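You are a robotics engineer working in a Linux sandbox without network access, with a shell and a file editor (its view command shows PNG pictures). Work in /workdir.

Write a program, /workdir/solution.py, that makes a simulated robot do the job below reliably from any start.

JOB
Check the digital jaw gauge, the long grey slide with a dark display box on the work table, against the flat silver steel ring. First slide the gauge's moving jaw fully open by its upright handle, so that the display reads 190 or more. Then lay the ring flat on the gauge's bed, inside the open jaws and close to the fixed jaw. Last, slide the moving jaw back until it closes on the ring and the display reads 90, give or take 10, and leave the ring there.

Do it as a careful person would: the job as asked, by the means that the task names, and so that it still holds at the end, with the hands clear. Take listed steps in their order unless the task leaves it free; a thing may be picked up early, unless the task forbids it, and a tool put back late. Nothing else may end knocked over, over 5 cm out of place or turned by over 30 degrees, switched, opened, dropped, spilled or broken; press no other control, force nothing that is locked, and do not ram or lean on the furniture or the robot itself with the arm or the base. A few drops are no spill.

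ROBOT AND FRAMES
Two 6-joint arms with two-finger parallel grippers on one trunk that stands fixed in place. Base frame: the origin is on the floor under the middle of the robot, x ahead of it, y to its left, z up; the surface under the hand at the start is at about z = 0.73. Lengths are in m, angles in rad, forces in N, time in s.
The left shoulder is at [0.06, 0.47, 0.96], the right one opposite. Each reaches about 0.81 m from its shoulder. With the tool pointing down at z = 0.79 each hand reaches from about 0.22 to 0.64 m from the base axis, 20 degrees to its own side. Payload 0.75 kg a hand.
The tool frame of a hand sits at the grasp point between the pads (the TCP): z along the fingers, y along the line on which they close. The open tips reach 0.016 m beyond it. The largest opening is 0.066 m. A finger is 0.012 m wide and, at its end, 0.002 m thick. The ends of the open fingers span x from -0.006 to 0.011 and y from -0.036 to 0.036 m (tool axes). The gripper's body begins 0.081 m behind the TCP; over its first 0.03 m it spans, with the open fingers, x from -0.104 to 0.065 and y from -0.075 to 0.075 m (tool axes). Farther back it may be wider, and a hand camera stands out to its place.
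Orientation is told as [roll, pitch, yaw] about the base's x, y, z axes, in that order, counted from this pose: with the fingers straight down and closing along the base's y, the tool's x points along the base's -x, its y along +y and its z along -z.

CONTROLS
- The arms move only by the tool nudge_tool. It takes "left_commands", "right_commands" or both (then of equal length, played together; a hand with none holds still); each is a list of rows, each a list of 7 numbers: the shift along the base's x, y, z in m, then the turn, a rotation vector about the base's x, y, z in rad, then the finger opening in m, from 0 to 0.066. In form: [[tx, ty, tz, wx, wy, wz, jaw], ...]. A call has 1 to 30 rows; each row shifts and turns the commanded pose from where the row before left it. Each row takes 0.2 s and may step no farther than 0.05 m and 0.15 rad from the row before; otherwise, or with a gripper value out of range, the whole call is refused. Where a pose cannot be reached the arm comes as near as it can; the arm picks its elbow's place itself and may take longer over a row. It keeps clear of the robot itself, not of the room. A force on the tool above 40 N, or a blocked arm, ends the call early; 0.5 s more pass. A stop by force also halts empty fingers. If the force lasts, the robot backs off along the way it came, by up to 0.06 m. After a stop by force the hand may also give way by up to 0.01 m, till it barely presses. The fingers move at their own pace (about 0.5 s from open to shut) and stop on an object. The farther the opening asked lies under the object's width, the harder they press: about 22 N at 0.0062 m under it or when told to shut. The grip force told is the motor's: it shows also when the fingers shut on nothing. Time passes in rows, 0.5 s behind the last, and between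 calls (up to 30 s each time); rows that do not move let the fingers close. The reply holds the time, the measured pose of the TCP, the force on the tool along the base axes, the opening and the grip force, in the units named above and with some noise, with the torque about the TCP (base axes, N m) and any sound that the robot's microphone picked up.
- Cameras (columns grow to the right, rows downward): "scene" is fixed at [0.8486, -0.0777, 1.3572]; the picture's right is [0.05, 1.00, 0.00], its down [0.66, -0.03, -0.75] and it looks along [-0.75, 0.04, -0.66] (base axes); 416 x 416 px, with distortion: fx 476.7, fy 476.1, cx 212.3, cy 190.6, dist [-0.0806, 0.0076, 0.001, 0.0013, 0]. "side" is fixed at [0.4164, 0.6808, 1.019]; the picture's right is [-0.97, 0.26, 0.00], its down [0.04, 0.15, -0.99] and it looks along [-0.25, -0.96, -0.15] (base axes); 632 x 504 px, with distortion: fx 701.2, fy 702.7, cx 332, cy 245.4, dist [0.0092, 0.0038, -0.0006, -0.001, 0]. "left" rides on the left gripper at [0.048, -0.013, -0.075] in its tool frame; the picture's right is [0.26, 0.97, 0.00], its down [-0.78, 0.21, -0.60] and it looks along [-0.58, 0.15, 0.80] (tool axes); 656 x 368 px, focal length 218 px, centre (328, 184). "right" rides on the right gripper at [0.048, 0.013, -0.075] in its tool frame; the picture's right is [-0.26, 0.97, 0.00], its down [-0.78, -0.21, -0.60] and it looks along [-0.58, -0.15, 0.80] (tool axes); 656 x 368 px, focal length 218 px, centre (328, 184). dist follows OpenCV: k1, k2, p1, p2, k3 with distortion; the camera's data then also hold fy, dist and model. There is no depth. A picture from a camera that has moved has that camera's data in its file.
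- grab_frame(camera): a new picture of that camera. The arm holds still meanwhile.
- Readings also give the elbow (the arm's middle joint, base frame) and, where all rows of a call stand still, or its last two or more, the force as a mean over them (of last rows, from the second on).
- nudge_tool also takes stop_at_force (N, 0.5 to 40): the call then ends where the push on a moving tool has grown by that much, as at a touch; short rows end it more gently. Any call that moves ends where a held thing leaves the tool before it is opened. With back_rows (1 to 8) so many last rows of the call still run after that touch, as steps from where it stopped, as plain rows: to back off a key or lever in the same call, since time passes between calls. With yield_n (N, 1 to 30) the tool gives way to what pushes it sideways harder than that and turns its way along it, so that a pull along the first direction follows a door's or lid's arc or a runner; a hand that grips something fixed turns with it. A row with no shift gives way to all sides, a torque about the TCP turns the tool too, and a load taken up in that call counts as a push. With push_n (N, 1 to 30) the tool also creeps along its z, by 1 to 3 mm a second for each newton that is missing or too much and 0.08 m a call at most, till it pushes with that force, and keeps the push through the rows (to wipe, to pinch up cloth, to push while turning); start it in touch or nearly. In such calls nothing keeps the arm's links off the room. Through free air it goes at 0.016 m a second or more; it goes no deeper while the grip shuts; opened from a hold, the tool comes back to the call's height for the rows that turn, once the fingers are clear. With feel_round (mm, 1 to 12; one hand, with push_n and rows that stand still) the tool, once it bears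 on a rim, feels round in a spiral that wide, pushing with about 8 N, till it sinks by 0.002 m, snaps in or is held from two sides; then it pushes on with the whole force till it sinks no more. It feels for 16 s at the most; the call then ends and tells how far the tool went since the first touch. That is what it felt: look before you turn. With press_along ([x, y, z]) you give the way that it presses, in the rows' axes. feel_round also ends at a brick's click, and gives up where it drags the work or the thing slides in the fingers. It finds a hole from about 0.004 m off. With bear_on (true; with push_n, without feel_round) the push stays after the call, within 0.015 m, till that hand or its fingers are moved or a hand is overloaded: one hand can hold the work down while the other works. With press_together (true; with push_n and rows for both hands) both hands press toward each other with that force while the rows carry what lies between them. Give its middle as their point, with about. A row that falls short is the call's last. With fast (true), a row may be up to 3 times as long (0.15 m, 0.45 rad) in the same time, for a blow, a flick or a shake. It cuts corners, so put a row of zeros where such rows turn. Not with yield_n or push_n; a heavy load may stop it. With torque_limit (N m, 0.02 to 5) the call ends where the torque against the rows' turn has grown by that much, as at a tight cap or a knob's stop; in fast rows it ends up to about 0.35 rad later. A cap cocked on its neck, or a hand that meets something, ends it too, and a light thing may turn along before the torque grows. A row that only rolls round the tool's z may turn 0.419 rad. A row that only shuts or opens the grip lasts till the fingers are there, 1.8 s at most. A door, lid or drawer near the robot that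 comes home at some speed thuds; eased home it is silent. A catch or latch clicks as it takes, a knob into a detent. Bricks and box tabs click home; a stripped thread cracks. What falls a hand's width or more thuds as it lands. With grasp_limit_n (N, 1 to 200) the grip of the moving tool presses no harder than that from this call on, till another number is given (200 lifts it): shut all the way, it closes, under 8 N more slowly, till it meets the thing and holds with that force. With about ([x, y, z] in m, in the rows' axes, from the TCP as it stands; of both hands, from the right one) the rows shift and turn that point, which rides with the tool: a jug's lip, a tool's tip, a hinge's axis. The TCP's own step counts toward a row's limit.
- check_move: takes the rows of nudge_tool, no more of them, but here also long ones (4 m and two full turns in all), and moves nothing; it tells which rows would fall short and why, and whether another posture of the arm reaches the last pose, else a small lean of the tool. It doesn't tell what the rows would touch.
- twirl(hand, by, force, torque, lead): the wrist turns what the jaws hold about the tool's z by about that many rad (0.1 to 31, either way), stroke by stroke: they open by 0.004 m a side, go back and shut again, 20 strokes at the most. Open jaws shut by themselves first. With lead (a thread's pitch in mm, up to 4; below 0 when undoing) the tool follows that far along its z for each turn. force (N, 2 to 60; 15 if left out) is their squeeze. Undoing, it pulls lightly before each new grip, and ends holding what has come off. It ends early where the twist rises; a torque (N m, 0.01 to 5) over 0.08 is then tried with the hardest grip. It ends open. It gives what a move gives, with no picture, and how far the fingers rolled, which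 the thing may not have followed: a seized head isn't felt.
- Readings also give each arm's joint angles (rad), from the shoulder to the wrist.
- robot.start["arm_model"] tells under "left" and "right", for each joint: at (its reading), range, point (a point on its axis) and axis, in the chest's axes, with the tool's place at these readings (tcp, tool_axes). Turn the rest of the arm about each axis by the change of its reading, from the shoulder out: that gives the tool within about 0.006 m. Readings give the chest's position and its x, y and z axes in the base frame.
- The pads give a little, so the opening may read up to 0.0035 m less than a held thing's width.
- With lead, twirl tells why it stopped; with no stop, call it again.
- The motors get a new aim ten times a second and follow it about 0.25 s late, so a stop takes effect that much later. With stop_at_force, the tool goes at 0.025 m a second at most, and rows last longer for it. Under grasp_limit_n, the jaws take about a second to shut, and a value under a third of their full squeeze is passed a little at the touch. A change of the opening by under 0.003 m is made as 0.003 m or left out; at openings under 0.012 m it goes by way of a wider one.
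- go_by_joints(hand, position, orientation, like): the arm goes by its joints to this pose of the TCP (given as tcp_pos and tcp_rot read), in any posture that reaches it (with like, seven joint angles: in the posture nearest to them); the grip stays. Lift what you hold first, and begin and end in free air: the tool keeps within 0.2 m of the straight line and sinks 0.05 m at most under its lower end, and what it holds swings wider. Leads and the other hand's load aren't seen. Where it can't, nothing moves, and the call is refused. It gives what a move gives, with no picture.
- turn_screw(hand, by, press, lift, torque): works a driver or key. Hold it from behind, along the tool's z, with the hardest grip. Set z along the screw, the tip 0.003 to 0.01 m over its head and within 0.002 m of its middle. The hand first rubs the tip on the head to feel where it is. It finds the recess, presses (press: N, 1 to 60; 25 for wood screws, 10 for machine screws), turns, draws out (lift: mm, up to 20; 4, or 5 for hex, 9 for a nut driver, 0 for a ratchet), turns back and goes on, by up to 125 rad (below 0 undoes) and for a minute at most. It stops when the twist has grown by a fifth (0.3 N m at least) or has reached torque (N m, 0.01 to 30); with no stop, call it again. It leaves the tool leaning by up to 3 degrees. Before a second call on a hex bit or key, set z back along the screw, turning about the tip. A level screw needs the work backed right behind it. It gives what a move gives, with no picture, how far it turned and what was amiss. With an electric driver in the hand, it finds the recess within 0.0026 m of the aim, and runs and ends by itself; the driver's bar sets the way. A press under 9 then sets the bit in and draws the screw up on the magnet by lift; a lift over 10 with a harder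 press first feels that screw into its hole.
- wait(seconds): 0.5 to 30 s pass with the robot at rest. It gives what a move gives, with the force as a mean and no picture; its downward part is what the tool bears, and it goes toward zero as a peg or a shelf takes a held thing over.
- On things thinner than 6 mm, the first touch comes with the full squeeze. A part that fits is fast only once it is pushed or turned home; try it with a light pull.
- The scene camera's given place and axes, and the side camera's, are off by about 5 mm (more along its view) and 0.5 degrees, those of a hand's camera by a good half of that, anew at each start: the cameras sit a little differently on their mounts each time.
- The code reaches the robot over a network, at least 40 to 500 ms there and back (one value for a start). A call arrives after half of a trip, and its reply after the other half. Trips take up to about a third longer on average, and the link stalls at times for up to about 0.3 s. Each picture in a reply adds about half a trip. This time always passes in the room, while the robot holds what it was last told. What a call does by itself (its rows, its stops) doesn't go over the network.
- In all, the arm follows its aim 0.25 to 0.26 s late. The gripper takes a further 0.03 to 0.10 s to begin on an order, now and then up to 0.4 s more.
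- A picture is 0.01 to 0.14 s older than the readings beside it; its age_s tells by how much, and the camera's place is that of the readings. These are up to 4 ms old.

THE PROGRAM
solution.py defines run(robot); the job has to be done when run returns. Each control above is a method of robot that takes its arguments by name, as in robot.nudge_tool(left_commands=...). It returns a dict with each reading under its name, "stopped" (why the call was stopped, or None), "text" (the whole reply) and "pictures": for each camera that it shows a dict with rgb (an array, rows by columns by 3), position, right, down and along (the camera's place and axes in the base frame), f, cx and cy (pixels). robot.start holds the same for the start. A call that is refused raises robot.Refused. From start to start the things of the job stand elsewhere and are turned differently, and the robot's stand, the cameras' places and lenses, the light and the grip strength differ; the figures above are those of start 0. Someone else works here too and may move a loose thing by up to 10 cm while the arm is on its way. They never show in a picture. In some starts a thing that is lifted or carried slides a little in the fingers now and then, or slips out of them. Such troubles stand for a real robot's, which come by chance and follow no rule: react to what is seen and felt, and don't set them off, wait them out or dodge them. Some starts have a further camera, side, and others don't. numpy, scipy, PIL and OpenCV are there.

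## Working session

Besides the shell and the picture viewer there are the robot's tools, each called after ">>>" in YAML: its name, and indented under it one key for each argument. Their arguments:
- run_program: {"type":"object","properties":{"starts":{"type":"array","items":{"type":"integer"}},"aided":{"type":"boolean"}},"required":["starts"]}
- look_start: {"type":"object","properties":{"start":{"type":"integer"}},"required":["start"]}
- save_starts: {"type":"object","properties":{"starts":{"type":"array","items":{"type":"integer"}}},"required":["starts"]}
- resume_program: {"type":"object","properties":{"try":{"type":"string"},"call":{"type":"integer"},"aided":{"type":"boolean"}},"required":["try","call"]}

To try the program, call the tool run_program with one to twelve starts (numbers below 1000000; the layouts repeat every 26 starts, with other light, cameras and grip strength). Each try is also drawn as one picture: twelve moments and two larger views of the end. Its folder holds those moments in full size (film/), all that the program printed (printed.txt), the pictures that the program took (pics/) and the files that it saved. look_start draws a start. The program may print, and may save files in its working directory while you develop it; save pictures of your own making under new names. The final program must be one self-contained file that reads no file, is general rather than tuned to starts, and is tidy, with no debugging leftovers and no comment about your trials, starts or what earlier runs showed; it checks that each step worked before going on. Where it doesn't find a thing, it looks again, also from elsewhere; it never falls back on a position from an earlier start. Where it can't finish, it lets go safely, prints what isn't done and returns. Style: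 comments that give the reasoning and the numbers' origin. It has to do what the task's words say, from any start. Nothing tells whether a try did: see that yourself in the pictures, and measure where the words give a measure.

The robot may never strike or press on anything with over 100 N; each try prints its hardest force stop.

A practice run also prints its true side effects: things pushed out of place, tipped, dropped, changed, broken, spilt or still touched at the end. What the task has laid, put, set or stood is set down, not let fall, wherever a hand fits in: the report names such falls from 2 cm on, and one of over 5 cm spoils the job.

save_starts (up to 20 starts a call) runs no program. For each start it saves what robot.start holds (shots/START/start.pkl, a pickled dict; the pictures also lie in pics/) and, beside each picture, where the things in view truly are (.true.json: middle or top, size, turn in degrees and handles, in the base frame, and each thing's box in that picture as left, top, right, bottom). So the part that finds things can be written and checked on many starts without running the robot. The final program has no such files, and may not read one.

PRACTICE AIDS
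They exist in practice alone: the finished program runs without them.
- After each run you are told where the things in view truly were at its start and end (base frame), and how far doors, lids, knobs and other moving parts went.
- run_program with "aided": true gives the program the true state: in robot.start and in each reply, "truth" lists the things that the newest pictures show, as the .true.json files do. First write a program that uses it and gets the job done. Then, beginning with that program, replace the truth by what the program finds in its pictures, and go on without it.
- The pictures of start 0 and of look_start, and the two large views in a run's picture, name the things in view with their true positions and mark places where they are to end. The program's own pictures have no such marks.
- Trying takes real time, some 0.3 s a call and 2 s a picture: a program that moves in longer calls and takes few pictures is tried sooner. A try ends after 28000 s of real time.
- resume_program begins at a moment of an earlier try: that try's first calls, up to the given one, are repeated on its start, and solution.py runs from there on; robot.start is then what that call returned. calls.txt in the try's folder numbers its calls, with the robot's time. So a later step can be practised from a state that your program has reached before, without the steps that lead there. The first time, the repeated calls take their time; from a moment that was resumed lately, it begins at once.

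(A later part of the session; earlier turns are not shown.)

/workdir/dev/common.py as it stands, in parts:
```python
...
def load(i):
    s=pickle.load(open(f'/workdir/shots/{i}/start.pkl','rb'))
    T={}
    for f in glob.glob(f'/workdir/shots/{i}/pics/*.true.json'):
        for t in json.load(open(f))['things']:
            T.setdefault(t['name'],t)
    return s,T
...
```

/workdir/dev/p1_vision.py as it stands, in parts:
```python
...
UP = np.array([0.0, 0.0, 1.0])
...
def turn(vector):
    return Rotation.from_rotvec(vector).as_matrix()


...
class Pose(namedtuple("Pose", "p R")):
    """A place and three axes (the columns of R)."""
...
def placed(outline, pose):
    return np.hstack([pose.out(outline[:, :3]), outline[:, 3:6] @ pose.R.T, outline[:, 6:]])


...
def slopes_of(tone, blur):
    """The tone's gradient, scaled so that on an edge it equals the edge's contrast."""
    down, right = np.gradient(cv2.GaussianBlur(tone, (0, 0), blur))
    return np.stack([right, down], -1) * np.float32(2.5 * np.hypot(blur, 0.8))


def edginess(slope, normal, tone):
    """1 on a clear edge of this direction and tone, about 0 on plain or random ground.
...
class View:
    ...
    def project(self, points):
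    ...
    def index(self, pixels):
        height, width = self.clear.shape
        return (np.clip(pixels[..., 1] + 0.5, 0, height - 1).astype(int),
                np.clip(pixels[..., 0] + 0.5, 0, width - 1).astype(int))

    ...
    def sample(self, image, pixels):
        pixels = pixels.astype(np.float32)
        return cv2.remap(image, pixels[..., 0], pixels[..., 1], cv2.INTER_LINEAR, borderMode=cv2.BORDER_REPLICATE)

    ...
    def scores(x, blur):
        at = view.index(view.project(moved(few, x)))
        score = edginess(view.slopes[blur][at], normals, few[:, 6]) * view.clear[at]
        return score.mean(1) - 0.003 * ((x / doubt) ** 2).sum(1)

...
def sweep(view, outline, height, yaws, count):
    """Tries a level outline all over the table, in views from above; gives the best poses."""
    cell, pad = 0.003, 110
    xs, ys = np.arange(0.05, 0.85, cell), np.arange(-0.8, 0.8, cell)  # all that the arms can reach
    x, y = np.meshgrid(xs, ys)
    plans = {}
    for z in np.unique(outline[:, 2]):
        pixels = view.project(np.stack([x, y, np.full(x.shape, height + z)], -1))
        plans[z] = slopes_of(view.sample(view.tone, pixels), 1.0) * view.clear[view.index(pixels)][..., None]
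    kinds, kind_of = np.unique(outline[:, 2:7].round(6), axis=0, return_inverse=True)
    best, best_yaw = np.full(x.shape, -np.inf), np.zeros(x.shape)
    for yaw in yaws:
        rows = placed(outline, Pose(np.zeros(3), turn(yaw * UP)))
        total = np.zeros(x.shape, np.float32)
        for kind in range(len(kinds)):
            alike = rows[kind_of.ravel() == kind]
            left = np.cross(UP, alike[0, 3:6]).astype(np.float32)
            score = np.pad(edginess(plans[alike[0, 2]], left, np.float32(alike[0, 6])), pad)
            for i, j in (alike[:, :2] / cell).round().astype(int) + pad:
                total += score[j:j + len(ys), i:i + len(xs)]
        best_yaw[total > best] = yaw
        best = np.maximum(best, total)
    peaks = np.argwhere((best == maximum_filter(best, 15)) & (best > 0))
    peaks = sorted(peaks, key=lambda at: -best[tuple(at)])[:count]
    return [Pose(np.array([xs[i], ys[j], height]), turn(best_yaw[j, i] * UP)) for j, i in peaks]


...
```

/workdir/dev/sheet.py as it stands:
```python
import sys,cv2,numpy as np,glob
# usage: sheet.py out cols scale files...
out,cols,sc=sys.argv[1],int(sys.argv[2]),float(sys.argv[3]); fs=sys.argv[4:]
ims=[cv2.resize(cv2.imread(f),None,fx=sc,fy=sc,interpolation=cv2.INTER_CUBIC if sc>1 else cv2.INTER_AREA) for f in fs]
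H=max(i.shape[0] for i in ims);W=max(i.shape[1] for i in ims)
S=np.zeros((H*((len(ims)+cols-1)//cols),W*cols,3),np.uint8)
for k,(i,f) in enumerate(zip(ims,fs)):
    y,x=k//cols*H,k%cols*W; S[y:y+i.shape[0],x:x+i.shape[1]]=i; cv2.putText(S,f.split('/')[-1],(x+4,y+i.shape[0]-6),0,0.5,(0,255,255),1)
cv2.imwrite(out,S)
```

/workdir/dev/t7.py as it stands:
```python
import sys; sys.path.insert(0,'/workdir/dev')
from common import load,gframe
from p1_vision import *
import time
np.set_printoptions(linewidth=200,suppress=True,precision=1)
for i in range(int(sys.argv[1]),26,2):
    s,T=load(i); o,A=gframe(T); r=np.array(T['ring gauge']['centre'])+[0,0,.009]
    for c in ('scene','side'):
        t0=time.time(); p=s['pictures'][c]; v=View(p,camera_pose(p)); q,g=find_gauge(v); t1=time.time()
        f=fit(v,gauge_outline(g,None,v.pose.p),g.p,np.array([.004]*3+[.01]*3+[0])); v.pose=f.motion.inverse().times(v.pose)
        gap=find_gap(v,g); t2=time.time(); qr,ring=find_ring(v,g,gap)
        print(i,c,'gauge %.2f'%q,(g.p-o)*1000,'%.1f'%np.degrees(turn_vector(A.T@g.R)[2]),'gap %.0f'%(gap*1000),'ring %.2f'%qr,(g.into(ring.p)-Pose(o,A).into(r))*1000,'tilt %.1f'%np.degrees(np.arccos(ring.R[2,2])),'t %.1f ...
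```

```bash
cd /workdir; python3 - <<'E'
s=open('dev/p1_vision.py').read()
old=s[s.index("    plans = {}\n"):s.index("    peaks = np.argwhere")]
new='''    levels, level_of = np.unique(outline[:, 2], return_inverse=True)
    plans = []
    for z in levels:
        pixels = view.project(np.stack([x, y, np.full(x.shape, height + z)], -1))
        plans.append(slopes_of(view.sample(view.tone, pixels), 1.0) * view.clear[view.index(pixels)][..., None])
    # Points of one straight edge share their map of scores.
    _, firsts, kind_of = np.unique(outline[:, 2:7].round(6), axis=0, return_index=True, return_inverse=True)
    best, best_yaw = np.full(x.shape, -np.inf), np.zeros(x.shape)
    for yaw in yaws:
        rows = placed(outline, Pose(np.zeros(3), turn(yaw * UP)))
        total = np.zeros(x.shape, np.float32)
        for kind, first in enumerate(firsts):
            left = np.cross(UP, rows[first, 3:6]).astype(np.float32)
            score = np.pad(edginess(plans[level_of[first]], left, np.float32(rows[first, 6])), pad)
            for i, j in (rows[kind_of.ravel() == kind, :2] / cell).round().astype(int) + pad:
                total += score[j:j + len(ys), i:i + len(xs)]
        best_yaw[total > best] = yaw
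        best = np.maximum(best, total)
'''
s=s.replace(old,new)
open('dev/p1_vision.py','w').write(s)
E
export OMP_NUM_THREADS=1 OPENBLAS_NUM_THREADS=1
(timeout 550 python3 dev/t7.py 0 > /tmp/a0.txt 2>&1 &) ; timeout 550 python3 dev/t7.py 1 > /tmp/a1.txt 2>&1; sleep 5; sort -n /tmp/a0.txt /tmp/a1.txt
```

```text
0 scene gauge 0.69 [ 0.5 -3.7  0. ] 0.0 gap 10 ring 0.80 [1.3 0.8 0.1] tilt 1.5 t 1.9 0.6 0.9
0 side gauge 0.68 [ 6.6 -5.   0. ] 0.7 gap 10 ring 0.65 [-458.8  -99.6   21.4] tilt 0.2 t 1.8 0.6 0.7
1 scene gauge 0.67 [7.9 2.6 0. ] 0.3 gap 10 ring 0.93 [1.3 0.5 0.8] tilt 0.8 t 1.9 0.6 0.9
1 side gauge 0.55 [5.7 5.6 0. ] -0.3 gap 10 ring 0.68 [ 1.3 -2.6 -0.3] tilt 0.6 t 1.8 0.6 0.8
2 scene gauge 0.61 [-0.3 -2.8  0. ] -0.2 gap 12 ring 0.88 [ 1.5  0.4 -0.2] tilt 0.7 t 1.9 0.6 0.9
2 side gauge 0.63 [ 7.3 -2.7  0. ] 0.4 gap 10 ring 0.81 [-1.8  1.1 -0.2] tilt 0.4 t 1.9 0.6 0.8
3 scene gauge 0.66 [4.7 5.2 0. ] 0.3 gap 10 ring 0.90 [1.  0.1 0.3] tilt 0.5 t 1.7 0.6 0.8
3 side gauge 0.56 [5.1 2.2 0. ] 0.2 gap 10 ring 0.71 [ 2.3 -5.1  1.1] tilt 0.5 t 1.7 0.6 0.8
4 scene gauge 0.69 [ 11.5 -14.4   0. ] 0.8 gap 10 ring 0.88 [ 0.7  0.1 -0.1] tilt 0.4 t 1.9 0.6 0.9
4 side gauge 0.63 [ 3.  -6.1  0. ] 0.5 gap 12 ring 0.76 [2.8 0.3 0.4] tilt 0.8 t 1.9 0.6 0.9
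5 scene gauge 0.66 [ 7.3 -7.1  0. ] 0.1 gap 10 ring 0.77 [-0.6 -0.5  0.3] tilt 0.6 t 2.0 0.6 0.8
5 side gauge 0.62 [ 1.7 -1.7  0. ] 0.1 gap 10 ring 0.75 [ 2.  -0.6  0.5] tilt 0.7 t 1.9 0.5 0.8
6 scene gauge 0.65 [ 5.4 -2.6  0. ] 0.4 gap 10 ring 0.87 [ 1.7  1.  -0. ] tilt 0.7 t 1.9 0.5 0.8
6 side gauge 0.67 [ 4.7 -6.6  0. ] 0.5 gap 10 ring 0.65 [ 1.7  0.5 -0.2] tilt 0.7 t 2.0 0.6 0.8
7 scene gauge 0.68 [-0.9  8.2  0. ] -0.1 gap 10 ring 0.78 [0.8 0.3 0.5] tilt 1.5 t 1.8 0.6 0.8
7 side gauge 0.52 [-3.3  3.7  0. ] -0.4 gap 12 ring 0.56 [ 2.7 -6.   0.5] tilt 1.4 t 1.8 0.5 0.7
8 scene gauge 0.69 [-6.6  1.4  0. ] 0.1 gap 12 ring 0.86 [ 2.1  2.1 -1.1] tilt 0.8 t 1.8 0.5 0.8
8 side gauge 0.68 [ 1.4 -6.2  0. ] 0.5 gap 10 ring 0.75 [ 1.6  0.6 -0.3] tilt 0.6 t 1.8 0.6 0.8
9 scene gauge 0.60 [ 1.8 -8.3  0. ] 0.2 gap 10 ring 0.81 [ 1.4 -0.2  0.5] tilt 1.3 t 1.7 0.5 0.8
9 side gauge 0.62 [8.  1.4 0. ] -0.0 gap 10 ring 0.87 [-0.3  1.1 -0.9] tilt 0.4 t 1.9 0.5 0.8
10 scene gauge 0.68 [3.5 1.3 0. ] 0.3 gap 10 ring 0.72 [ 1.4 -1.   0.2] tilt 1.2 t 1.7 0.5 0.8
10 side gauge 0.60 [-0.5 -4.   0. ] 0.6 gap 10 ring 0.66 [ 5.2 -2.4  0.6] tilt 0.8 t 2.0 0.6 0.9
11 scene gauge 0.65 [-1.8  4.4  0. ] 0.2 gap 10 ring 0.86 [1.6 0.9 0. ] tilt 0.6 t 1.7 0.5 0.8
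11 side gauge 0.67 [ 0.1 -3.4  0. ] 0.5 gap 12 ring 0.64 [-400.  -135.4   22.1] tilt 0.6 t 1.9 0.6 0.8
12 scene gauge 0.67 [-7.5  0.8  0. ] 0.0 gap 10 ring 0.92 [ 2.8  2.  -0.7] tilt 0.7 t 1.9 0.6 0.9
12 side gauge 0.46 [ 2.1 -6.6  0. ] -0.2 gap 12 ring 0.53 [-427.  -100.6   22.5] tilt 0.6 t 2.0 0.6 0.8
13 scene gauge 0.69 [3.9 0.1 0. ] 0.3 gap 12 ring 0.78 [0.5 0.7 0.1] tilt 1.7 t 1.9 0.6 0.9
13 side gauge 0.55 [5.6 6.4 0. ] -0.1 gap 12 ring 0.57 [-458.7 -177.3   22.1] tilt 0.8 t 1.9 0.6 0.8
14 scene gauge 0.65 [2.  1.7 0. ] -0.2 gap 10 ring 0.77 [1.2 0.5 0.6] tilt 1.7 t 1.8 0.6 0.8
14 side gauge 0.64 [-3.  -6.1  0. ] 0.3 gap 10 ring 0.82 [ 2.3 -0.   0.8] tilt 0.6 t 1.8 0.6 0.8
15 scene gauge 0.63 [5.4 2.6 0. ] 0.7 gap 12 ring 0.93 [ 1.9  0.8 -0. ] tilt 0.4 t 1.7 0.6 0.8
15 side gauge 0.51 [ 1.2 12.6  0. ] 0.1 gap 10 ring 0.78 [-1.6 -0.5  0.2] tilt 0.6 t 1.8 0.5 0.7
16 scene gauge 0.70 [-0.2  3.2  0. ] 1.0 gap 10 ring 0.87 [ 2.8 -0.  -0.4] tilt 0.9 t 1.8 0.5 0.8
16 side gauge 0.68 [-6.7 -4.1  0. ] 0.1 gap 10 ring 0.74 [1.6 0.8 0.3] tilt 0.7 t 1.9 0.6 0.8
17 scene gauge 0.68 [-0.1  6.8  0. ] -0.6 gap 10 ring 0.81 [ 1.4 -0.2  0.5] tilt 0.5 t 1.7 0.5 0.8
17 side gauge 0.55 [1.3 5.1 0. ] -0.3 gap 10 ring 0.73 [ 1.2 -1.6  0.2] tilt 0.5 t 1.8 0.5 0.8
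18 scene gauge 0.65 [ 5.  -4.6  0. ] 0.3 gap 10 ring 0.86 [1.8 1.2 0.1] tilt 1.0 t 1.8 0.5 0.9
18 side gauge 0.63 [1.2 5.8 0. ] 1.0 gap 0 ring 0.68 [-516.3 -110.2   -1.4] tilt 4.6 t 1.9 0.6 0.8
19 scene gauge 0.70 [ 8.  -6.4  0. ] 0.8 gap 10 ring 0.87 [1.7 0.5 0.1] tilt 0.8 t 1.9 0.5 0.8
19 side gauge 0.67 [-5.2 -6.5  0. ] 0.3 gap 2 ring 0.72 [ 3.4 -0.3  0.5] tilt 0.5 t 2.0 0.6 0.8
20 scene gauge 0.64 [-3.7  2.4  0. ] 0.0 gap 10 ring 0.94 [1.9 1.3 0.2] tilt 0.9 t 1.8 0.5 0.7
20 side gauge 0.62 [ 3.2 -1.7  0. ] 0.0 gap 10 ring 0.86 [ 0.8  0.  -0.2] tilt 0.1 t 1.8 0.6 0.8
21 scene gauge 0.68 [-5.2 -2.   0. ] 0.3 gap 10 ring 0.90 [0.8 1.8 0.2] tilt 1.3 t 1.8 0.5 0.8
21 side gauge 0.68 [1.7 2.6 0. ] 0.2 gap 10 ring 0.76 [ 1.3  0.2 -0.3] tilt 0.4 t 1.9 0.5 0.8
22 scene gauge 0.65 [ 4.1 -8.1  0. ] -0.1 gap 10 ring 0.85 [1.3 0.8 0. ] tilt 0.9 t 1.8 0.5 0.9
22 side gauge 0.64 [ 6.1 -4.4  0. ] 0.9 gap 12 ring 0.68 [-409.   -99.6   21.7] tilt 0.8 t 1.8 0.6 0.8
23 scene gauge 0.66 [-4.3  2.6  0. ] 0.3 gap 14 ring 0.87 [1.1 0.6 0.5] tilt 0.6 t 1.8 0.6 0.9
23 side gauge 0.47 [ 4.2 -1.6  0. ] -1.0 gap 12 ring 0.74 [ 0.7 -2.5 -0.1] tilt 0.5 t 1.9 0.6 0.7
24 scene gauge 0.66 [-2.5 -1.8  0. ] -0.0 gap 10 ring 0.74 [ 0.8 -0.7  0.8] tilt 1.1 t 1.9 0.6 0.8
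24 side gauge 0.55 [ 5.7 -7.   0. ] 0.8 gap 10 ring 0.68 [ 2.1 -0.   0.1] tilt 0.6 t 2.0 0.5 0.7
25 scene gauge 0.64 [9.4 2.5 0. ] 0.4 gap 10 ring 0.80 [ 1.  -0.7  0.7] tilt 0.6 t 1.7 0.5 0.7
25 side gauge 0.63 [ 0.7 -3.8  0. ] 0.7 gap 10 ring 0.70 [ 4.9 -1.3  0.5] tilt 0.3 t 1.8 0.6 0.9
```

```bash
cd /workdir; python3 - <<'E'
import pickle, numpy as np
s=pickle.load(open('shots/0/start.pkl','rb'))
for k,v in s['arm_model']['right'].items(): print(k,v)
print(s['arm_model'].keys()); print(s.keys()); print(s['text'][:1500])
L=pickle.load(open('runs/003_start0/log.pkl','rb'))
for n,kw,rep in L[1:]:
    if n=='nudge_tool' and rep['stopped']: print(rep['text']); print(rep['stopped'])
print(L[1][2]['text'])
E
cat runs/004_start12/calls.txt | head -40; ls runs/004_start12 runs/004_start12/film; cat solution.py | head -60
```

```text
at [0.61732, 0.28431, 0.0, 1.47027, -0.00105, 1.39783, 0.61418]
range [[-3.05433, 3.05433], [-1.81514, 1.22173], [0.0, 0.0], [0.03491, 3.10669], [-3.05433, 3.05433], [-1.8326, 2.19911], [-3.05433, 3.05433]]
point [[0.06, -0.47, -0.0481], [0.06, -0.47, 0.0], [0.06, -0.47, 0.0], [0.1752, -0.3882, 0.2713], [0.3355, -0.2744, 0.2347], [0.4157, -0.2175, 0.2165], [0.4149, -0.2182, 0.1117]]
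axis [[0.0, 0.0, 1.0], [-0.5789, 0.8154, 0.0], [0.0, 0.0, 0.0], [-0.5789, 0.8154, 0.0], [0.8017, 0.5692, -0.1827], [-0.5791, 0.8153, -0.0011], [-0.0081, -0.0071, -0.9999]]
slides [False, False, False, False, False, False, False]
tcp [0.4142, -0.2189, 0.0167]
tool_axes [[-1.0, -0.0025, 0.0073], [-0.0026, 1.0, -0.007], [-0.0073, -0.0071, -0.9999]]
dict_keys(['left', 'right'])
dict_keys(['stopped', 'text', 'time_s', 'left_tcp_pos', 'left_tcp_rot', 'left_wrist_force', 'left_ft_torque', 'left_width', 'left_finger_force', 'left_joint angles', 'left_elbow', 'right_tcp_pos', 'right_tcp_rot', 'right_wrist_force', 'right_ft_torque', 'right_width', 'right_finger_force', 'right_joint angles', 'right_elbow', 'chest position', 'chest axes', 'pictures', 'arm_model'])
time_s: 0.0
left_tcp_pos: [0.3323, 0.1215, 1.0179]
left_tcp_rot: [0.01, 0.01, 0.0]
left_wrist_force: [0.3, -0.5, -1.0]
left_ft_torque: [0.1, 0.03, -0.02]
left_width: 0.066
left_finger_force: 0.0
left_joint angles: [0.906, 0.3, 0.0, 1.309, 0.002, 1.546, 0.904]
left_elbow: [0.149, 0.3559, 1.229]
right_tcp_pos: [0.4142, -0.2186, 0.9769]
right_tcp_rot: [-0.007, 0.007, 0.003]
right_wrist_force: [0.3, -0.1, 0.3]
right_ft_torque: [0.01, 0.02, 0.01]
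right_width: 0.066
right_finger_force: 0.1
right_joint angles: [0.618, 0.284, 0.0, 1.47, -0.002, 1.398, 0.614]
right_elbow: [0.1751, -0.388, 1.231]
chest position: [0.0001, 0.0, 0.9599]
chest axes: [[1.0, 0.0004, 0.0], [-0.0004, 1.0, 0.0], [0.0, 0.0, 1.0]]
time_s: 21.6
left_tcp_pos: [0.2532, 0.3517, 1.0549]
left_tcp_rot: [-0.003, 0.005, 0.004]
left_wrist_force: [-0.5, -1.3, 0.8]
left_ft_torque: [0.07, -0.05, 0.05]
left_width: 0.066
left_finger_force: 0.1
left_joint angles: [0.545, -0.436, 0.0, 2.016, 0.007, 1.567, 0.546]
left_elbow: [-0.0021, 0.508, 1.257]
right_tcp_pos: [0.4007, 0.0917, 0.8295]
right_tcp_rot: [-0.009, -0.602, 0.43]
right_wrist_force: [6.2, 17.0, 6.1]
right_ft_torque: [-0.43, 0.23, -0.3]
right_width: 0.0274
right_finger_force: 22.1
right_joint angles: [1.14, 0.967, 0.0, 0.897, -0.513, 0.871, 0.967]
right_elbow: [0.177, -0.215, 1.0811]
right joints allow a turn about the tool's z of: [2.094, -4.014]
chest position: [-0.0001, -0.0002, 0.9599]
chest axes: [[1.0, 0.0, 0.0002], [0.0, 1.0, 0.0002], [-0.0002, -0.0002, 1.0]]
stops so far: 1, the hardest at 40 N
stopped in row 1 (right hand): the force on the tool passed its limit at 40 N (the readings are from after the stop); the commanded pose is now the measured one
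stopped in row 1 (right hand): the force on the tool passed its limit at 40 N (the readings are from after the stop); the commanded pose is now the measured one
time_s: 2.4
left_tcp_pos: [0.2551, 0.3493, 1.0558]
left_tcp_rot: [-0.005, 0.0, 0.002]
left_wrist_force: [9.5, -7.1, 4.2]
left_ft_torque: [-0.09, -0.31, 0.08]
left_width: 0.066
left_finger_force: 0.1
left_joint angles: [0.55, -0.429, 0.0, 2.007, 0.005, 1.564, 0.55]
left_elbow: [-0.0, 0.5072, 1.258]
right_tcp_pos: [0.414, -0.2187, 0.9769]
right_tcp_rot: [-0.007, 0.007, 0.001]
right_wrist_force: [0.8, 1.5, 0.5]
right_ft_torque: [-0.21, 0.15, 0.02]
right_width: 0.066
right_finger_force: 0.1
right_joint angles: [0.618, 0.284, 0.0, 1.471, 0.0, 1.398, 0.614]
right_elbow: [0.1751, -0.388, 1.231]
left joints allow a turn about the tool's z of: [3.491, -2.443]
chest position: [0.0001, 0.0, 0.9599]
chest axes: [[1.0, 0.0, 0.0], [0.0, 1.0, 0.0], [0.0, 0.0, 1.0]]
1 2.5 s nudge_tool
2 3.6 s nudge_tool
3 3.7 s grab_frame
4 5.1 s nudge_tool
5 5.2 s grab_frame
6 6.4 s nudge_tool
7 6.5 s grab_frame
8 7.9 s nudge_tool
9 7.9 s grab_frame
10 10.3 s nudge_tool
11 10.4 s grab_frame
12 11.6 s nudge_tool
13 11.7 s grab_frame
14 14.7 s nudge_tool
15 14.8 s grab_frame
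16 16.4 s nudge_tool
17 16.4 s grab_frame
18 16.6 s grab_frame
19 18.0 s nudge_tool
20 18.7 s nudge_tool
21 19.6 s nudge_tool
22 19.7 s grab_frame
23 19.8 s grab_frame
24 21.6 s nudge_tool
25 22.3 s nudge_tool
26 22.4 s grab_frame
27 22.5 s grab_frame
28 23.5 s nudge_tool
29 23.6 s grab_frame
30 23.7 s grab_frame
31 25.1 s nudge_tool
32 25.2 s grab_frame
33 25.3 s grab_frame
34 26.7 s nudge_tool
35 26.7 s grab_frame
36 26.9 s grab_frame
37 28.3 s nudge_tool
38 28.3 s grab_frame
39 28.4 s grab_frame
40 29.8 s nudge_tool
runs/004_start12:
calls.txt
film
film.png
log.pkl
pics
printed.txt
solution.py

runs/004_start12/film:
00_0s.png
01_5s.png
02_10s.png
03_16s.png
04_22s.png
05_27s.png
06_33s.png
07_39s.png
08_44s.png
09_50s.png
10_55s.png
11_58s.png
import numpy as np, pickle, cv2
from scipy.spatial.transform import Rotation as Rot
R0=np.diag([-1.,1,-1])
def rpy(r): return Rot.from_euler('xyz',r).as_matrix()@R0
class Log:
    def __init__(s,robot):
        s.r=robot; s.L=[('start',{},robot.start)]; s.last=dict(robot.start); s.truth={}
        s.note(robot.start)
        s.cmd={h:s.pose(h) for h in('left','right')}
        s.jaw={h:s.last[h+'_width'] for h in('left','right')}
    def note(s,rep):
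        for t in rep.get('truth',[]) or []:
            s.truth[t['name']]=t
    def call(s,name,**kw):
        rep=getattr(s.r,name)(**kw); s.L.append((name,kw,rep)); s.last.update(rep); s.note(rep); return rep
    def pose(s,h): return np.array(s.last[h+'_tcp_pos']),rpy(s.last[h+'_tcp_rot'])
    def save(s): pickle.dump(s.L,open('log.pkl','wb'))
    def show(s,h,tag=''):
        p,R=s.pose(h); c,C=s.cmd[h]
        print(tag,'t',s.last['time_s'],h,'p',p,'err',np.round((p-c)*1000,1),np.round(np.degrees(Rot.from_matrix(R@C.T).as_rotvec()),1),'F',s.last[h+'_wrist_force'],'T',s.last[h+'_ft_torque'],'w',s.last[h+'_width'],s.last[h+'_finger_force'],s.last['stopped'],list(s.last.get('pictures',{})))
    def go(s,h,p,R,jaw=None,step=0.03,tag='',**kw):
        c,C=s.cmd[h]; p=np.array(p,float)
        if jaw is not None: s.jaw[h]=jaw
        d=p-c; w=Rot.from_matrix(R@C.T).as_rotvec()
        n=int(max(1,np.ceil(np.linalg.norm(d)/step),np.ceil(np.linalg.norm(w)/0.12)))
        rows=[[*map(float,d/n),*map(float,w/n),s.jaw[h]]]*n
        for k in range(0,n,30):
            rep=s.call('nudge_tool',**{h+'_commands':rows[k:k+30]},**kw)
        s.cmd[h]=(p,R); s.show(h,tag); return rep
def tool(yaw,tilt): return Rot.from_euler('z',yaw,degrees=True).as_matrix()@Rot.from_euler('y',-tilt,degrees=True).as_matrix()@R0
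def run(robot):
    L=Log(robot)
    try: work(L)
    finally: L.save()
def work(L):
    for h,s in (('left',1),('right',-1)):
        L.go(h,[0.45,0.35*s,1.15],tool(0,75))
        for w in (0.066,0.055,0.045,0.032,0.020,0.0):
            L.go(h,*L.cmd[h],jaw=w); L.call('wait',seconds=0.5); L.call('grab_frame',camera=h)
        L.go(h,[0.3,0.35*s,1.1],tool(0,0),jaw=0.066)
    h='left'
    for p,R in (([0.33,0.0,1.0],tool(13,0)),([0.36,0.05,0.92],tool(0,0)),([0.40,0.03,0.90],tool(-30,10)),([0.40,-0.05,0.88],tool(-30,20)),([0.42,0.1,0.88],tool(-70,0)),([0.42,0.0,0.84],tool(-77,5)),([0.42,0.12,0.85],tool(-77,-15)),([0.42,0.12,0.95],tool(-120,-15))):
        L.go(h,p,R); L.call('grab_frame',camera=h)
```

```bash
cd /workdir; ls runs/004_start12/pics | tr '\n' ' '; python3 dev/sheet.py dev/a.png 2 1.2 runs/004_start12/film/06_33s.png runs/004_start12/film/07_39s.png runs/004_start12/film/08_44s.png runs/004_start12/film/09_50s.png; cat runs/004_start12/printed.txt | cut -c1-220; tail -40 runs/004_start12/solution.py
```

```text
000_left.json 000_left.png 000_right.json 000_right.png 000_scene.json 000_scene.png 000_side.json 000_side.png 003_right.json 003_right.png 006_right.json 006_right.png 008_right.json 008_right.png 010_right.json 010_right.png 013_right.json 013_right.png 015_right.json 015_right.png 017_right.json 017_right.png 020_right.json 020_right.png 021_side.json 021_side.png 025_right.json 025_right.png 026_side.json 026_side.png 030_right.json 030_right.png 031_side.json 031_side.png 033_right.json 033_right.png 034_side.json 034_side.png 036_right.json 036_right.png 037_side.json 037_side.png 040_right.json 040_right.png 041_side.json 041_side.png 043_right.json 043_right.png 044_side.json 044_side.png 046_right.json 046_right.png 047_side.json 047_side.png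 049_right.json 049_right.png 050_side.json 050_side.png 053_right.json 053_right.png 054_side.json 054_side.png 057_right.json 057_right.png 058_side.json 058_side.png 060_right.json 060_right.png 061_side.json 061_side.png 063_right.json 063_right.png 064_side.json 064_side.png 067_right.json 067_right.png 068_side.json 068_side.png 070_right.json 070_right.png 071_side.json 071_side.png 073_right.json 073_right.png 074_side.json 074_side.png 076_right.json 076_right.png 077_side.json 077_side.png 080_right.json 080_right.png 081_side.json 081_side.png 083_right.json 083_right.png 084_side.json 084_side.png 086_right.json 086_right.png 087_side.json 087_side.png 090_right.json 090_right.png 091_side.json 091_side.png 093_right.json 093_right.png 094_side.json 094_side.png  t 2.5 left p [0.2546 0.3466 1.0543] err [ 4.6 -3.4  4.3] [-0.4  0.   0. ] F [9.8, -7.7, 4.5] T [-0.23, -0.31, 0.03] w 0.066 0.1 None []
 t 3.6 right p [ 0.3302 -0.1048  1.0021] err [ 0.2 -4.8  2.1] [ 0.1  0.1 -0.4] F [-9.3, -12.9, -5.0] T [0.08, -0.1, -0.04] w 0.066 0.0 None []
 t 5.1 right p [ 0.3791 -0.1012  0.9234] err [-0.9 -1.2  3.4] [ 0.3 -0.   0. ] F [-1.1, -0.6, 4.0] T [-0.31, 0.19, -0.03] w 0.066 0.0 None []
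 t 6.4 right p [ 0.3996 -0.0341  0.8989] err [-0.4 -4.1 -1.1] [ 0.1  0.4 -0.1] F [-13.0, -18.2, -2.4] T [0.3, -0.14, 0.02] w 0.066 0.1 None []
 t 7.9 right p [ 0.4361 -0.1226  0.8595] err [ -3.9  -2.6 -20.5] [-1.2  1.5 -0.1] F [17.2, 15.0, -2.6] T [-0.27, 0.19, -0.01] w 0.066 0.0 None []
 t 10.3 right p [ 0.4185 -0.199   0.908 ] err [ -1.5   1.  -12. ] [-0.2  2.2 -0.5] F [13.0, 10.3, -2.6] T [0.25, -0.19, -0.05] w 0.066 0.1 None []
 t 11.6 right p [ 0.4478 -0.1428  0.8805] err [-2.2 -2.8  0.5] [ 0.4  1.6 -0.8] F [-13.8, -13.3, -1.9] T [0.28, -0.19, -0.04] w 0.066 0.0 None []
 t 14.7 right p [ 0.3996 -0.1228  0.9348] err [ -0.4  -2.8 -15.2] [-0.8  1.1 -0.1] F [-0.4, -1.0, -4.9] T [0.19, -0.35, -0.04] w 0.066 0.1 None []
 t 16.4 right p [ 0.3186 -0.0506  0.8827] err [ -0.3  -3.5 -16.3] [-1.3  1.1  0.2] F [11.4, 18.0, -2.6] T [-0.19, 0.17, 0.01] w 0.0451 0.0 None []
   ring [0.311, -0.013, 0.739] 0 [0.73, 0.748] -180.0
 t 18.0 right p [ 0.32   -0.0467  0.8136] err [1.1 0.4 4.6] [ 0.7 -0.1  0. ] F [2.1, 2.6, 5.9] T [-0.25, 0.27, -0.06] w 0.0451 0.1 None []
 t 18.7 right p [ 0.32   -0.0481  0.8085] err [ 2.3 -0.6  4.1] [ 0.7 -0.4 -0.1] F [2.4, 2.3, 6.0] T [-0.3, 0.28, 0.0] w 0.0451 0.0 None []
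 t 19.6 right p [ 0.3175 -0.0477  0.8076] err [ 0.9 -1.2  2.7] [ 0.6 -0.5 -0.2] F [1.9, 1.4, 4.6] T [-0.19, 0.16, 0.05] w 0.0451 0.0 None []
   ring [0.311, -0.013, 0.739] 0 [0.73, 0.748] -180.0
 t 21.6 right p [ 0.3162 -0.0492  0.7498] err [-0.4 -2.7  4.9] [ 0.6 -0.5 -0.2] F [0.7, -0.2, 5.2] T [-0.32, 0.2, 0.07] w 0.0451 0.0 None []
 t 22.3 right p [ 0.3162 -0.0483  0.7475] err [-3.1 -3.9  3.4] [ 0.3 -0.  -0.3] F [-10.4, -15.7, 8.6] T [0.12, -0.21, -0.02] w 0.0453 1.5 None []
   ring [0.311, -0.013, 0.739] 0 [0.73, 0.748] -180.0
 t 23.5 right p [ 0.3185 -0.0502  0.7474] err [-0.8 -5.8  3.3] [-0.  -0.1 -0.1] F [-8.8, -14.8, 8.9] T [-0.16, -0.07, -0.03] w 0.0205 32.8 None []
   ring [0.303, -0.01, 0.739] 0 [0.73, 0.749] -169.0
 t 25.1 right p [ 0.3167 -0.052   0.7474] err [-2.6 -7.6 -8.7] [-0.7  0.3 -0. ] F [-4.2, -7.7, -3.6] T [0.2, -0.3, 0.03] w 0.0205 33.3 None []
   ring [0.301, -0.012, 0.739] 0 [0.73, 0.748] -169.0
 t 26.7 right p [ 0.3137 -0.0547  0.7478] err [ -5.6 -10.3 -20.3] [-1.7  0.8 -0.2] F [4.3, 6.1, -11.0] T [0.35, -0.34, 0.05] w 0.0205 33.1 None []
   ring [0.298, -0.015, 0.739] 0 [0.73, 0.749] -169.0
 t 28.3 right p [ 0.311 -0.059  0.75 ] err [ -8.3 -14.6 -30.1] [-2.9  1.7 -0.1] F [3.7, 4.4, -17.0] T [0.08, -0.22, -0.02] w 0.0205 33.2 None []
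   ring [0.296, -0.019, 0.741] 2 [0.73, 0.752] -169.0
 t 29.8 right p [ 0.3112 -0.0586  0.7616] err [ -8.1 -14.2 -30.5] [-3.   1.7 -0. ] F [-0.1, 0.5, -15.7] T [0.1, -0.19, 0.0] w 0.0205 32.8 None []
   ring [0.296, -0.019, 0.752] 2 [0.741, 0.763] -169.0
 t 31.4 right p [ 0.3113 -0.0585  0.7735] err [ -8.  -14.1 -30.6] [-3.   1.7 -0. ] F [0.1, 1.9, -17.2] T [0.1, -0.17, -0.04] w 0.0205 32.6 None []
   ring [0.296, -0.019, 0.764] 2 [0.753, 0.775] -169.0
 t 33.0 right p [ 0.3118 -0.0576  0.7846] err [ -7.5 -13.2 -31.5] [-3.   1.7 -0. ] F [2.1, 2.0, -15.3] T [0.1, -0.26, 0.0] w 0.0205 33.0 None []
   ring [0.296, -0.018, 0.775] 2 [0.764, 0.786] -169.0
 t 38.8 right p [ 0.3123 -0.0561  0.7877] err [ -7.  -11.7 -28.4] [-2.8  1.5  0.1] F [3.3, 5.1, -14.9] T [0.02, -0.18, 0.04] w 0.0205 33.3 None []
   ring [0.297, -0.016, 0.778] 2 [0.768, 0.789] -169.0
 t 40.6 right p [ 0.3169 -0.0023  0.8074] err [-2.4 -7.9 -8.7] [-0.8  0.3 -0. ] F [-11.9, -21.8, -3.8] T [0.09, -0.21, 0.04] w 0.0205 33.1 None []
   ring [0.301, 0.038, 0.799] 1 [0.789, 0.809] -169.0
 t 42.3 right p [ 0.3122 -0.0537  0.7886] err [ -7.1  -9.3 -27.5] [-2.8  1.6 -0. ] F [11.9, 20.2, -13.9] T [-0.53, 0.15, -0.05] w 0.0205 32.9 None []
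   ring [0.296, -0.014, 0.78] 2 [0.769, 0.79] -169.0
 t 43.9 right p [ 0.3139 -0.0521  0.7873] err [ -5.4  -7.7 -16.8] [-1.8  1.   0. ] F [6.8, 11.9, -8.6] T [-0.52, 0.14, -0.01] w 0.0205 33.0 None []
   ring [0.298, -0.012, 0.778] 1 [0.769, 0.788] -169.0
 t 45.5 right p [ 0.3152 -0.0501  0.7851] err [-4.1 -5.7 -7. ] [-0.9  0.4  0. ] F [3.0, 6.7, -2.7] T [-0.54, 0.18, -0.02] w 0.0205 32.8 None []
   ring [0.3, -0.01, 0.777] 1 [0.767, 0.786] -169.0
 t 47.1 right p [ 0.3156 -0.049   0.7777] err [-3.7 -4.6 -2.4] [-0.4  0.1  0. ] F [1.8, 3.0, 0.9] T [-0.54, 0.16, -0.01] w 0.0205 33.0 None []
   ring [0.3, -0.009, 0.77] 1 [0.759, 0.78] -169.0
 t 48.6 right p [ 0.3156 -0.0504  0.7628] err [-3.7 -6.  -5.3] [-0.7  0.3  0.1] F [-4.9, -6.5, -0.7] T [-0.56, 0.14, 0.01] w 0.0205 33.0 None []
   ring [0.3, -0.01, 0.754] 1 [0.745, 0.764] -169.0
 t 50.2 right p [ 0.3164 -0.0495  0.7533] err [-2.9 -5.1 -2.8] [-0.4  0.1  0.1] F [-0.1, -0.3, 0.5] T [-0.55, 0.16, 0.0] w 0.0205 33.5 None []
   ring [0.301, -0.01, 0.745] 1 [0.735, 0.755] -169.0
 t 51.8 right p [ 0.3169 -0.0486  0.7475] err [-2.4 -4.2  3.4] [-0.1 -0.1  0.1] F [-3.7, -5.6, 9.7] T [-0.68, 0.3, -0.02] w 0.0205 32.8 None []
   ring [0.301, -0.009, 0.739] 0 [0.73, 0.749] -169.0
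 t 53.4 right p [ 0.318  -0.0465  0.7473] err [-1.3 -2.1 15.2] [ 0.3 -0.3  0.1] F [-9.9, -18.1, 24.8] T [-1.0, 0.53, -0.02] w 0.0205 32.6 None []
   ring [0.303, -0.006, 0.739] 1 [0.73, 0.749] -169.0
 t 55.4 right p [ 0.3174 -0.045   0.7477] err [-1.9 -0.6 15.6] [ 0.7 -0.5  0.1] F [1.0, 4.0, 0.5] T [-0.12, 0.09, -0.02] w 0.0403 0.0 None []
   ring [0.303, -0.006, 0.739] 0 [0.73, 0.748] -169.0
 t 57.8 right p [ 0.3136 -0.0531  0.7907] err [ -5.7  -8.7 -21.4] [-1.6  0.9  0.2] F [-0.2, -0.3, -8.0] T [0.29, -0.19, 0.0] w 0.0405 0.1 None []
   ring [0.303, -0.006, 0.739] 0 [0.73, 0.748] -169.0
        if jaw is not None: s.jaw[h]=jaw
        d=p-c; w=Rot.from_matrix(R@C.T).as_rotvec()
        n=int(max(1,np.ceil(np.linalg.norm(d)/step),np.ceil(np.linalg.norm(w)/0.12)))
        rows=[[*map(float,d/n),*map(float,w/n),s.jaw[h]]]*n
        for k in range(0,n,30):
            rep=s.call('nudge_tool',**{h+'_commands':rows[k:k+30]},**kw)
        s.cmd[h]=(p,R); s.show(h,tag); return rep
def tool(yaw,tilt): return Rot.from_euler('z',yaw,degrees=True).as_matrix()@Rot.from_euler('y',-tilt,degrees=True).as_matrix()@R0
def run(robot):
    L=Log(robot)
    try: work(L)
    finally: L.save()
def ring(L,h):
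    L.call('grab_frame',camera=h); L.call('grab_frame',camera='side')
    t=L.truth['ring gauge']; print('   ring',t['centre'],t['tilt'],t['foot_top_z'],t['yaw'])
def settle(L,h,p,R,n=2):
    for _ in range(n):
        c,C=L.cmd[h]; m,M=L.pose(h)
        L.go(h,c+(p-m),R@M.T@C)
def work(L):
    r=np.array(L.truth['ring gauge']['centre'])
    L.go('left',[0.25,0.35,1.05],tool(0,0))
    h='right'
    for p,R in (([0.33,-0.1,1.0],tool(13,0)),([0.38,-0.1,0.92],tool(13,0)),([0.40,-0.03,0.90],tool(13,5)),([0.44,-0.12,0.88],tool(13,0)),([0.42,-0.2,0.92],tool(70,0)),([0.45,-0.14,0.88],tool(90,-5)),([0.40,-0.12,0.95],tool(13,-15))):
        L.go(h,p,R); L.call('grab_frame',camera=h)
    R=tool(13,0)
    g=r-0.035*R[:,1]; g[2]=0.749
    L.go(h,g+[0,0,0.15],R,jaw=0.045); ring(L,h)
    L.go(h,g+[0,0,0.06],R); settle(L,h,g+[0,0,0.06],R);ring(L,h)
    L.go(h,L.cmd[h][0]+[0,0,-0.06],L.cmd[h][1],step=0.01); settle(L,h,g,R,1);ring(L,h)
    L.go(h,*L.cmd[h],jaw=0.0); ring(L,h)
    for k in range(6):
        L.go(h,L.cmd[h][0]+[0,0,0.012],L.cmd[h][1],step=0.004); ring(L,h)
    L.call('wait',seconds=5); L.show(h); ring(L,h)
    L.go(h,L.cmd[h][0]+[0,0.05,0.0],L.cmd[h][1],step=0.01); ring(L,h)
    L.go(h,L.cmd[h][0]+[0,-0.05,0.0],L.cmd[h][1],step=0.01); ring(L,h)
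    for k in range(7):
        L.go(h,L.cmd[h][0]+[0,0,-0.012],L.cmd[h][1],step=0.004); ring(L,h)
    L.go(h,*L.cmd[h],jaw=0.04); ring(L,h)
    L.go(h,L.cmd[h][0]+[0,0,0.08],L.cmd[h][1],step=0.01); ring(L,h)
```

View /workdir/dev/a.png

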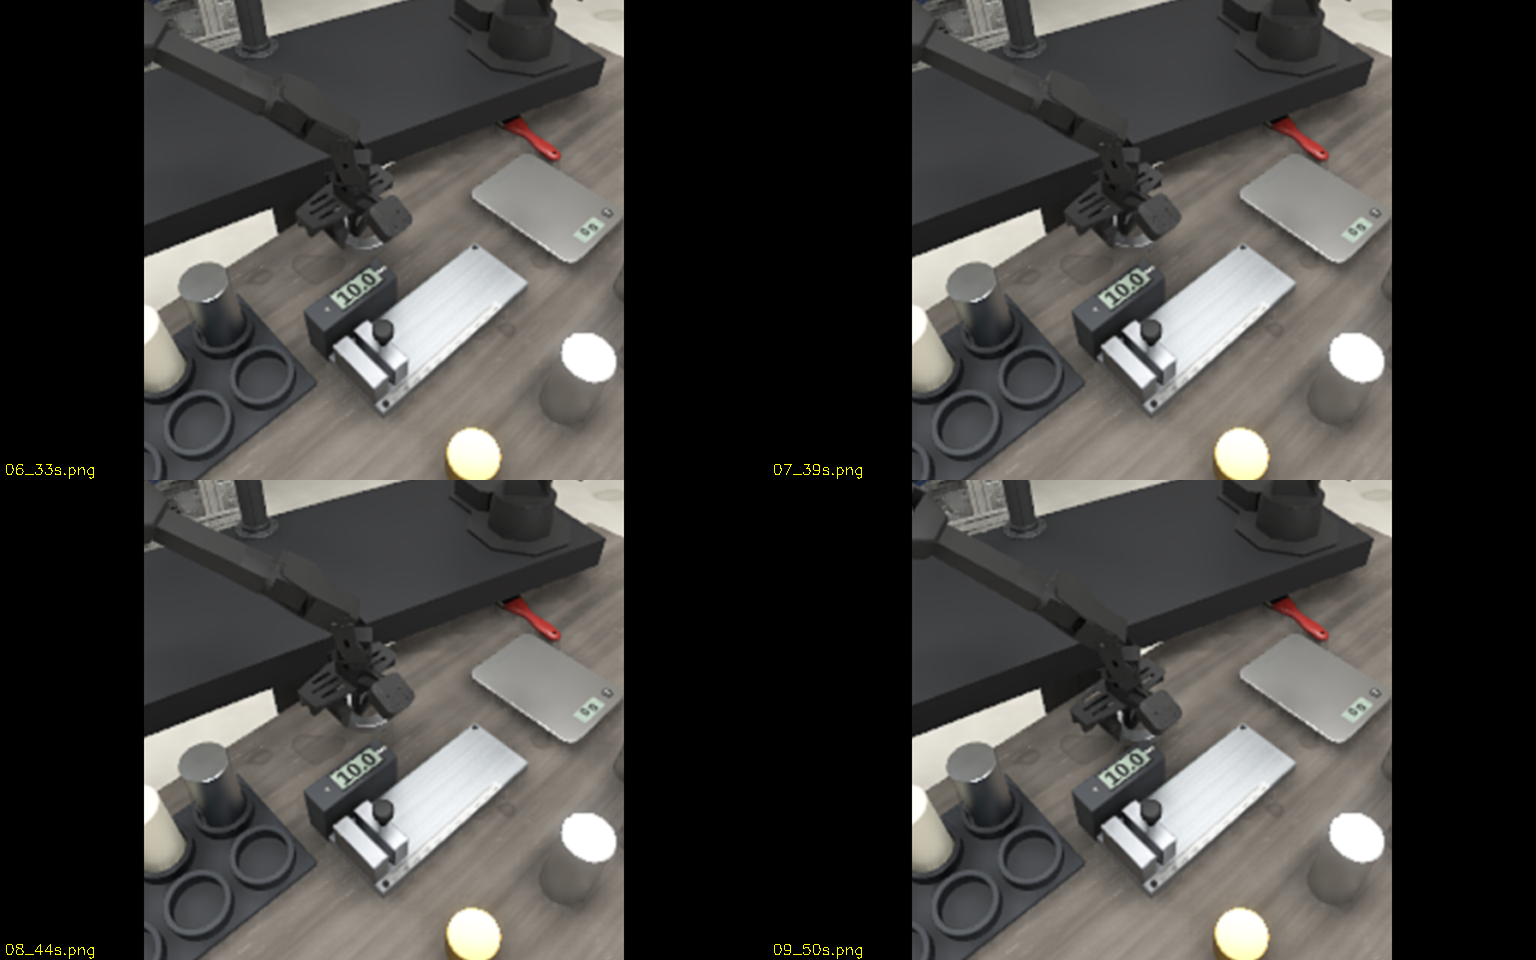

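```bash
cd /workdir; python3 dev/sheet.py dev/a.png 2 1.2 runs/004_start12/pics/021_side.png runs/004_start12/pics/050_side.png runs/004_start12/pics/020_right.png runs/004_start12/pics/025_right.png runs/004_start12/pics/030_right.png runs/004_start12/pics/053_right.png
```

```text
(no output)
```

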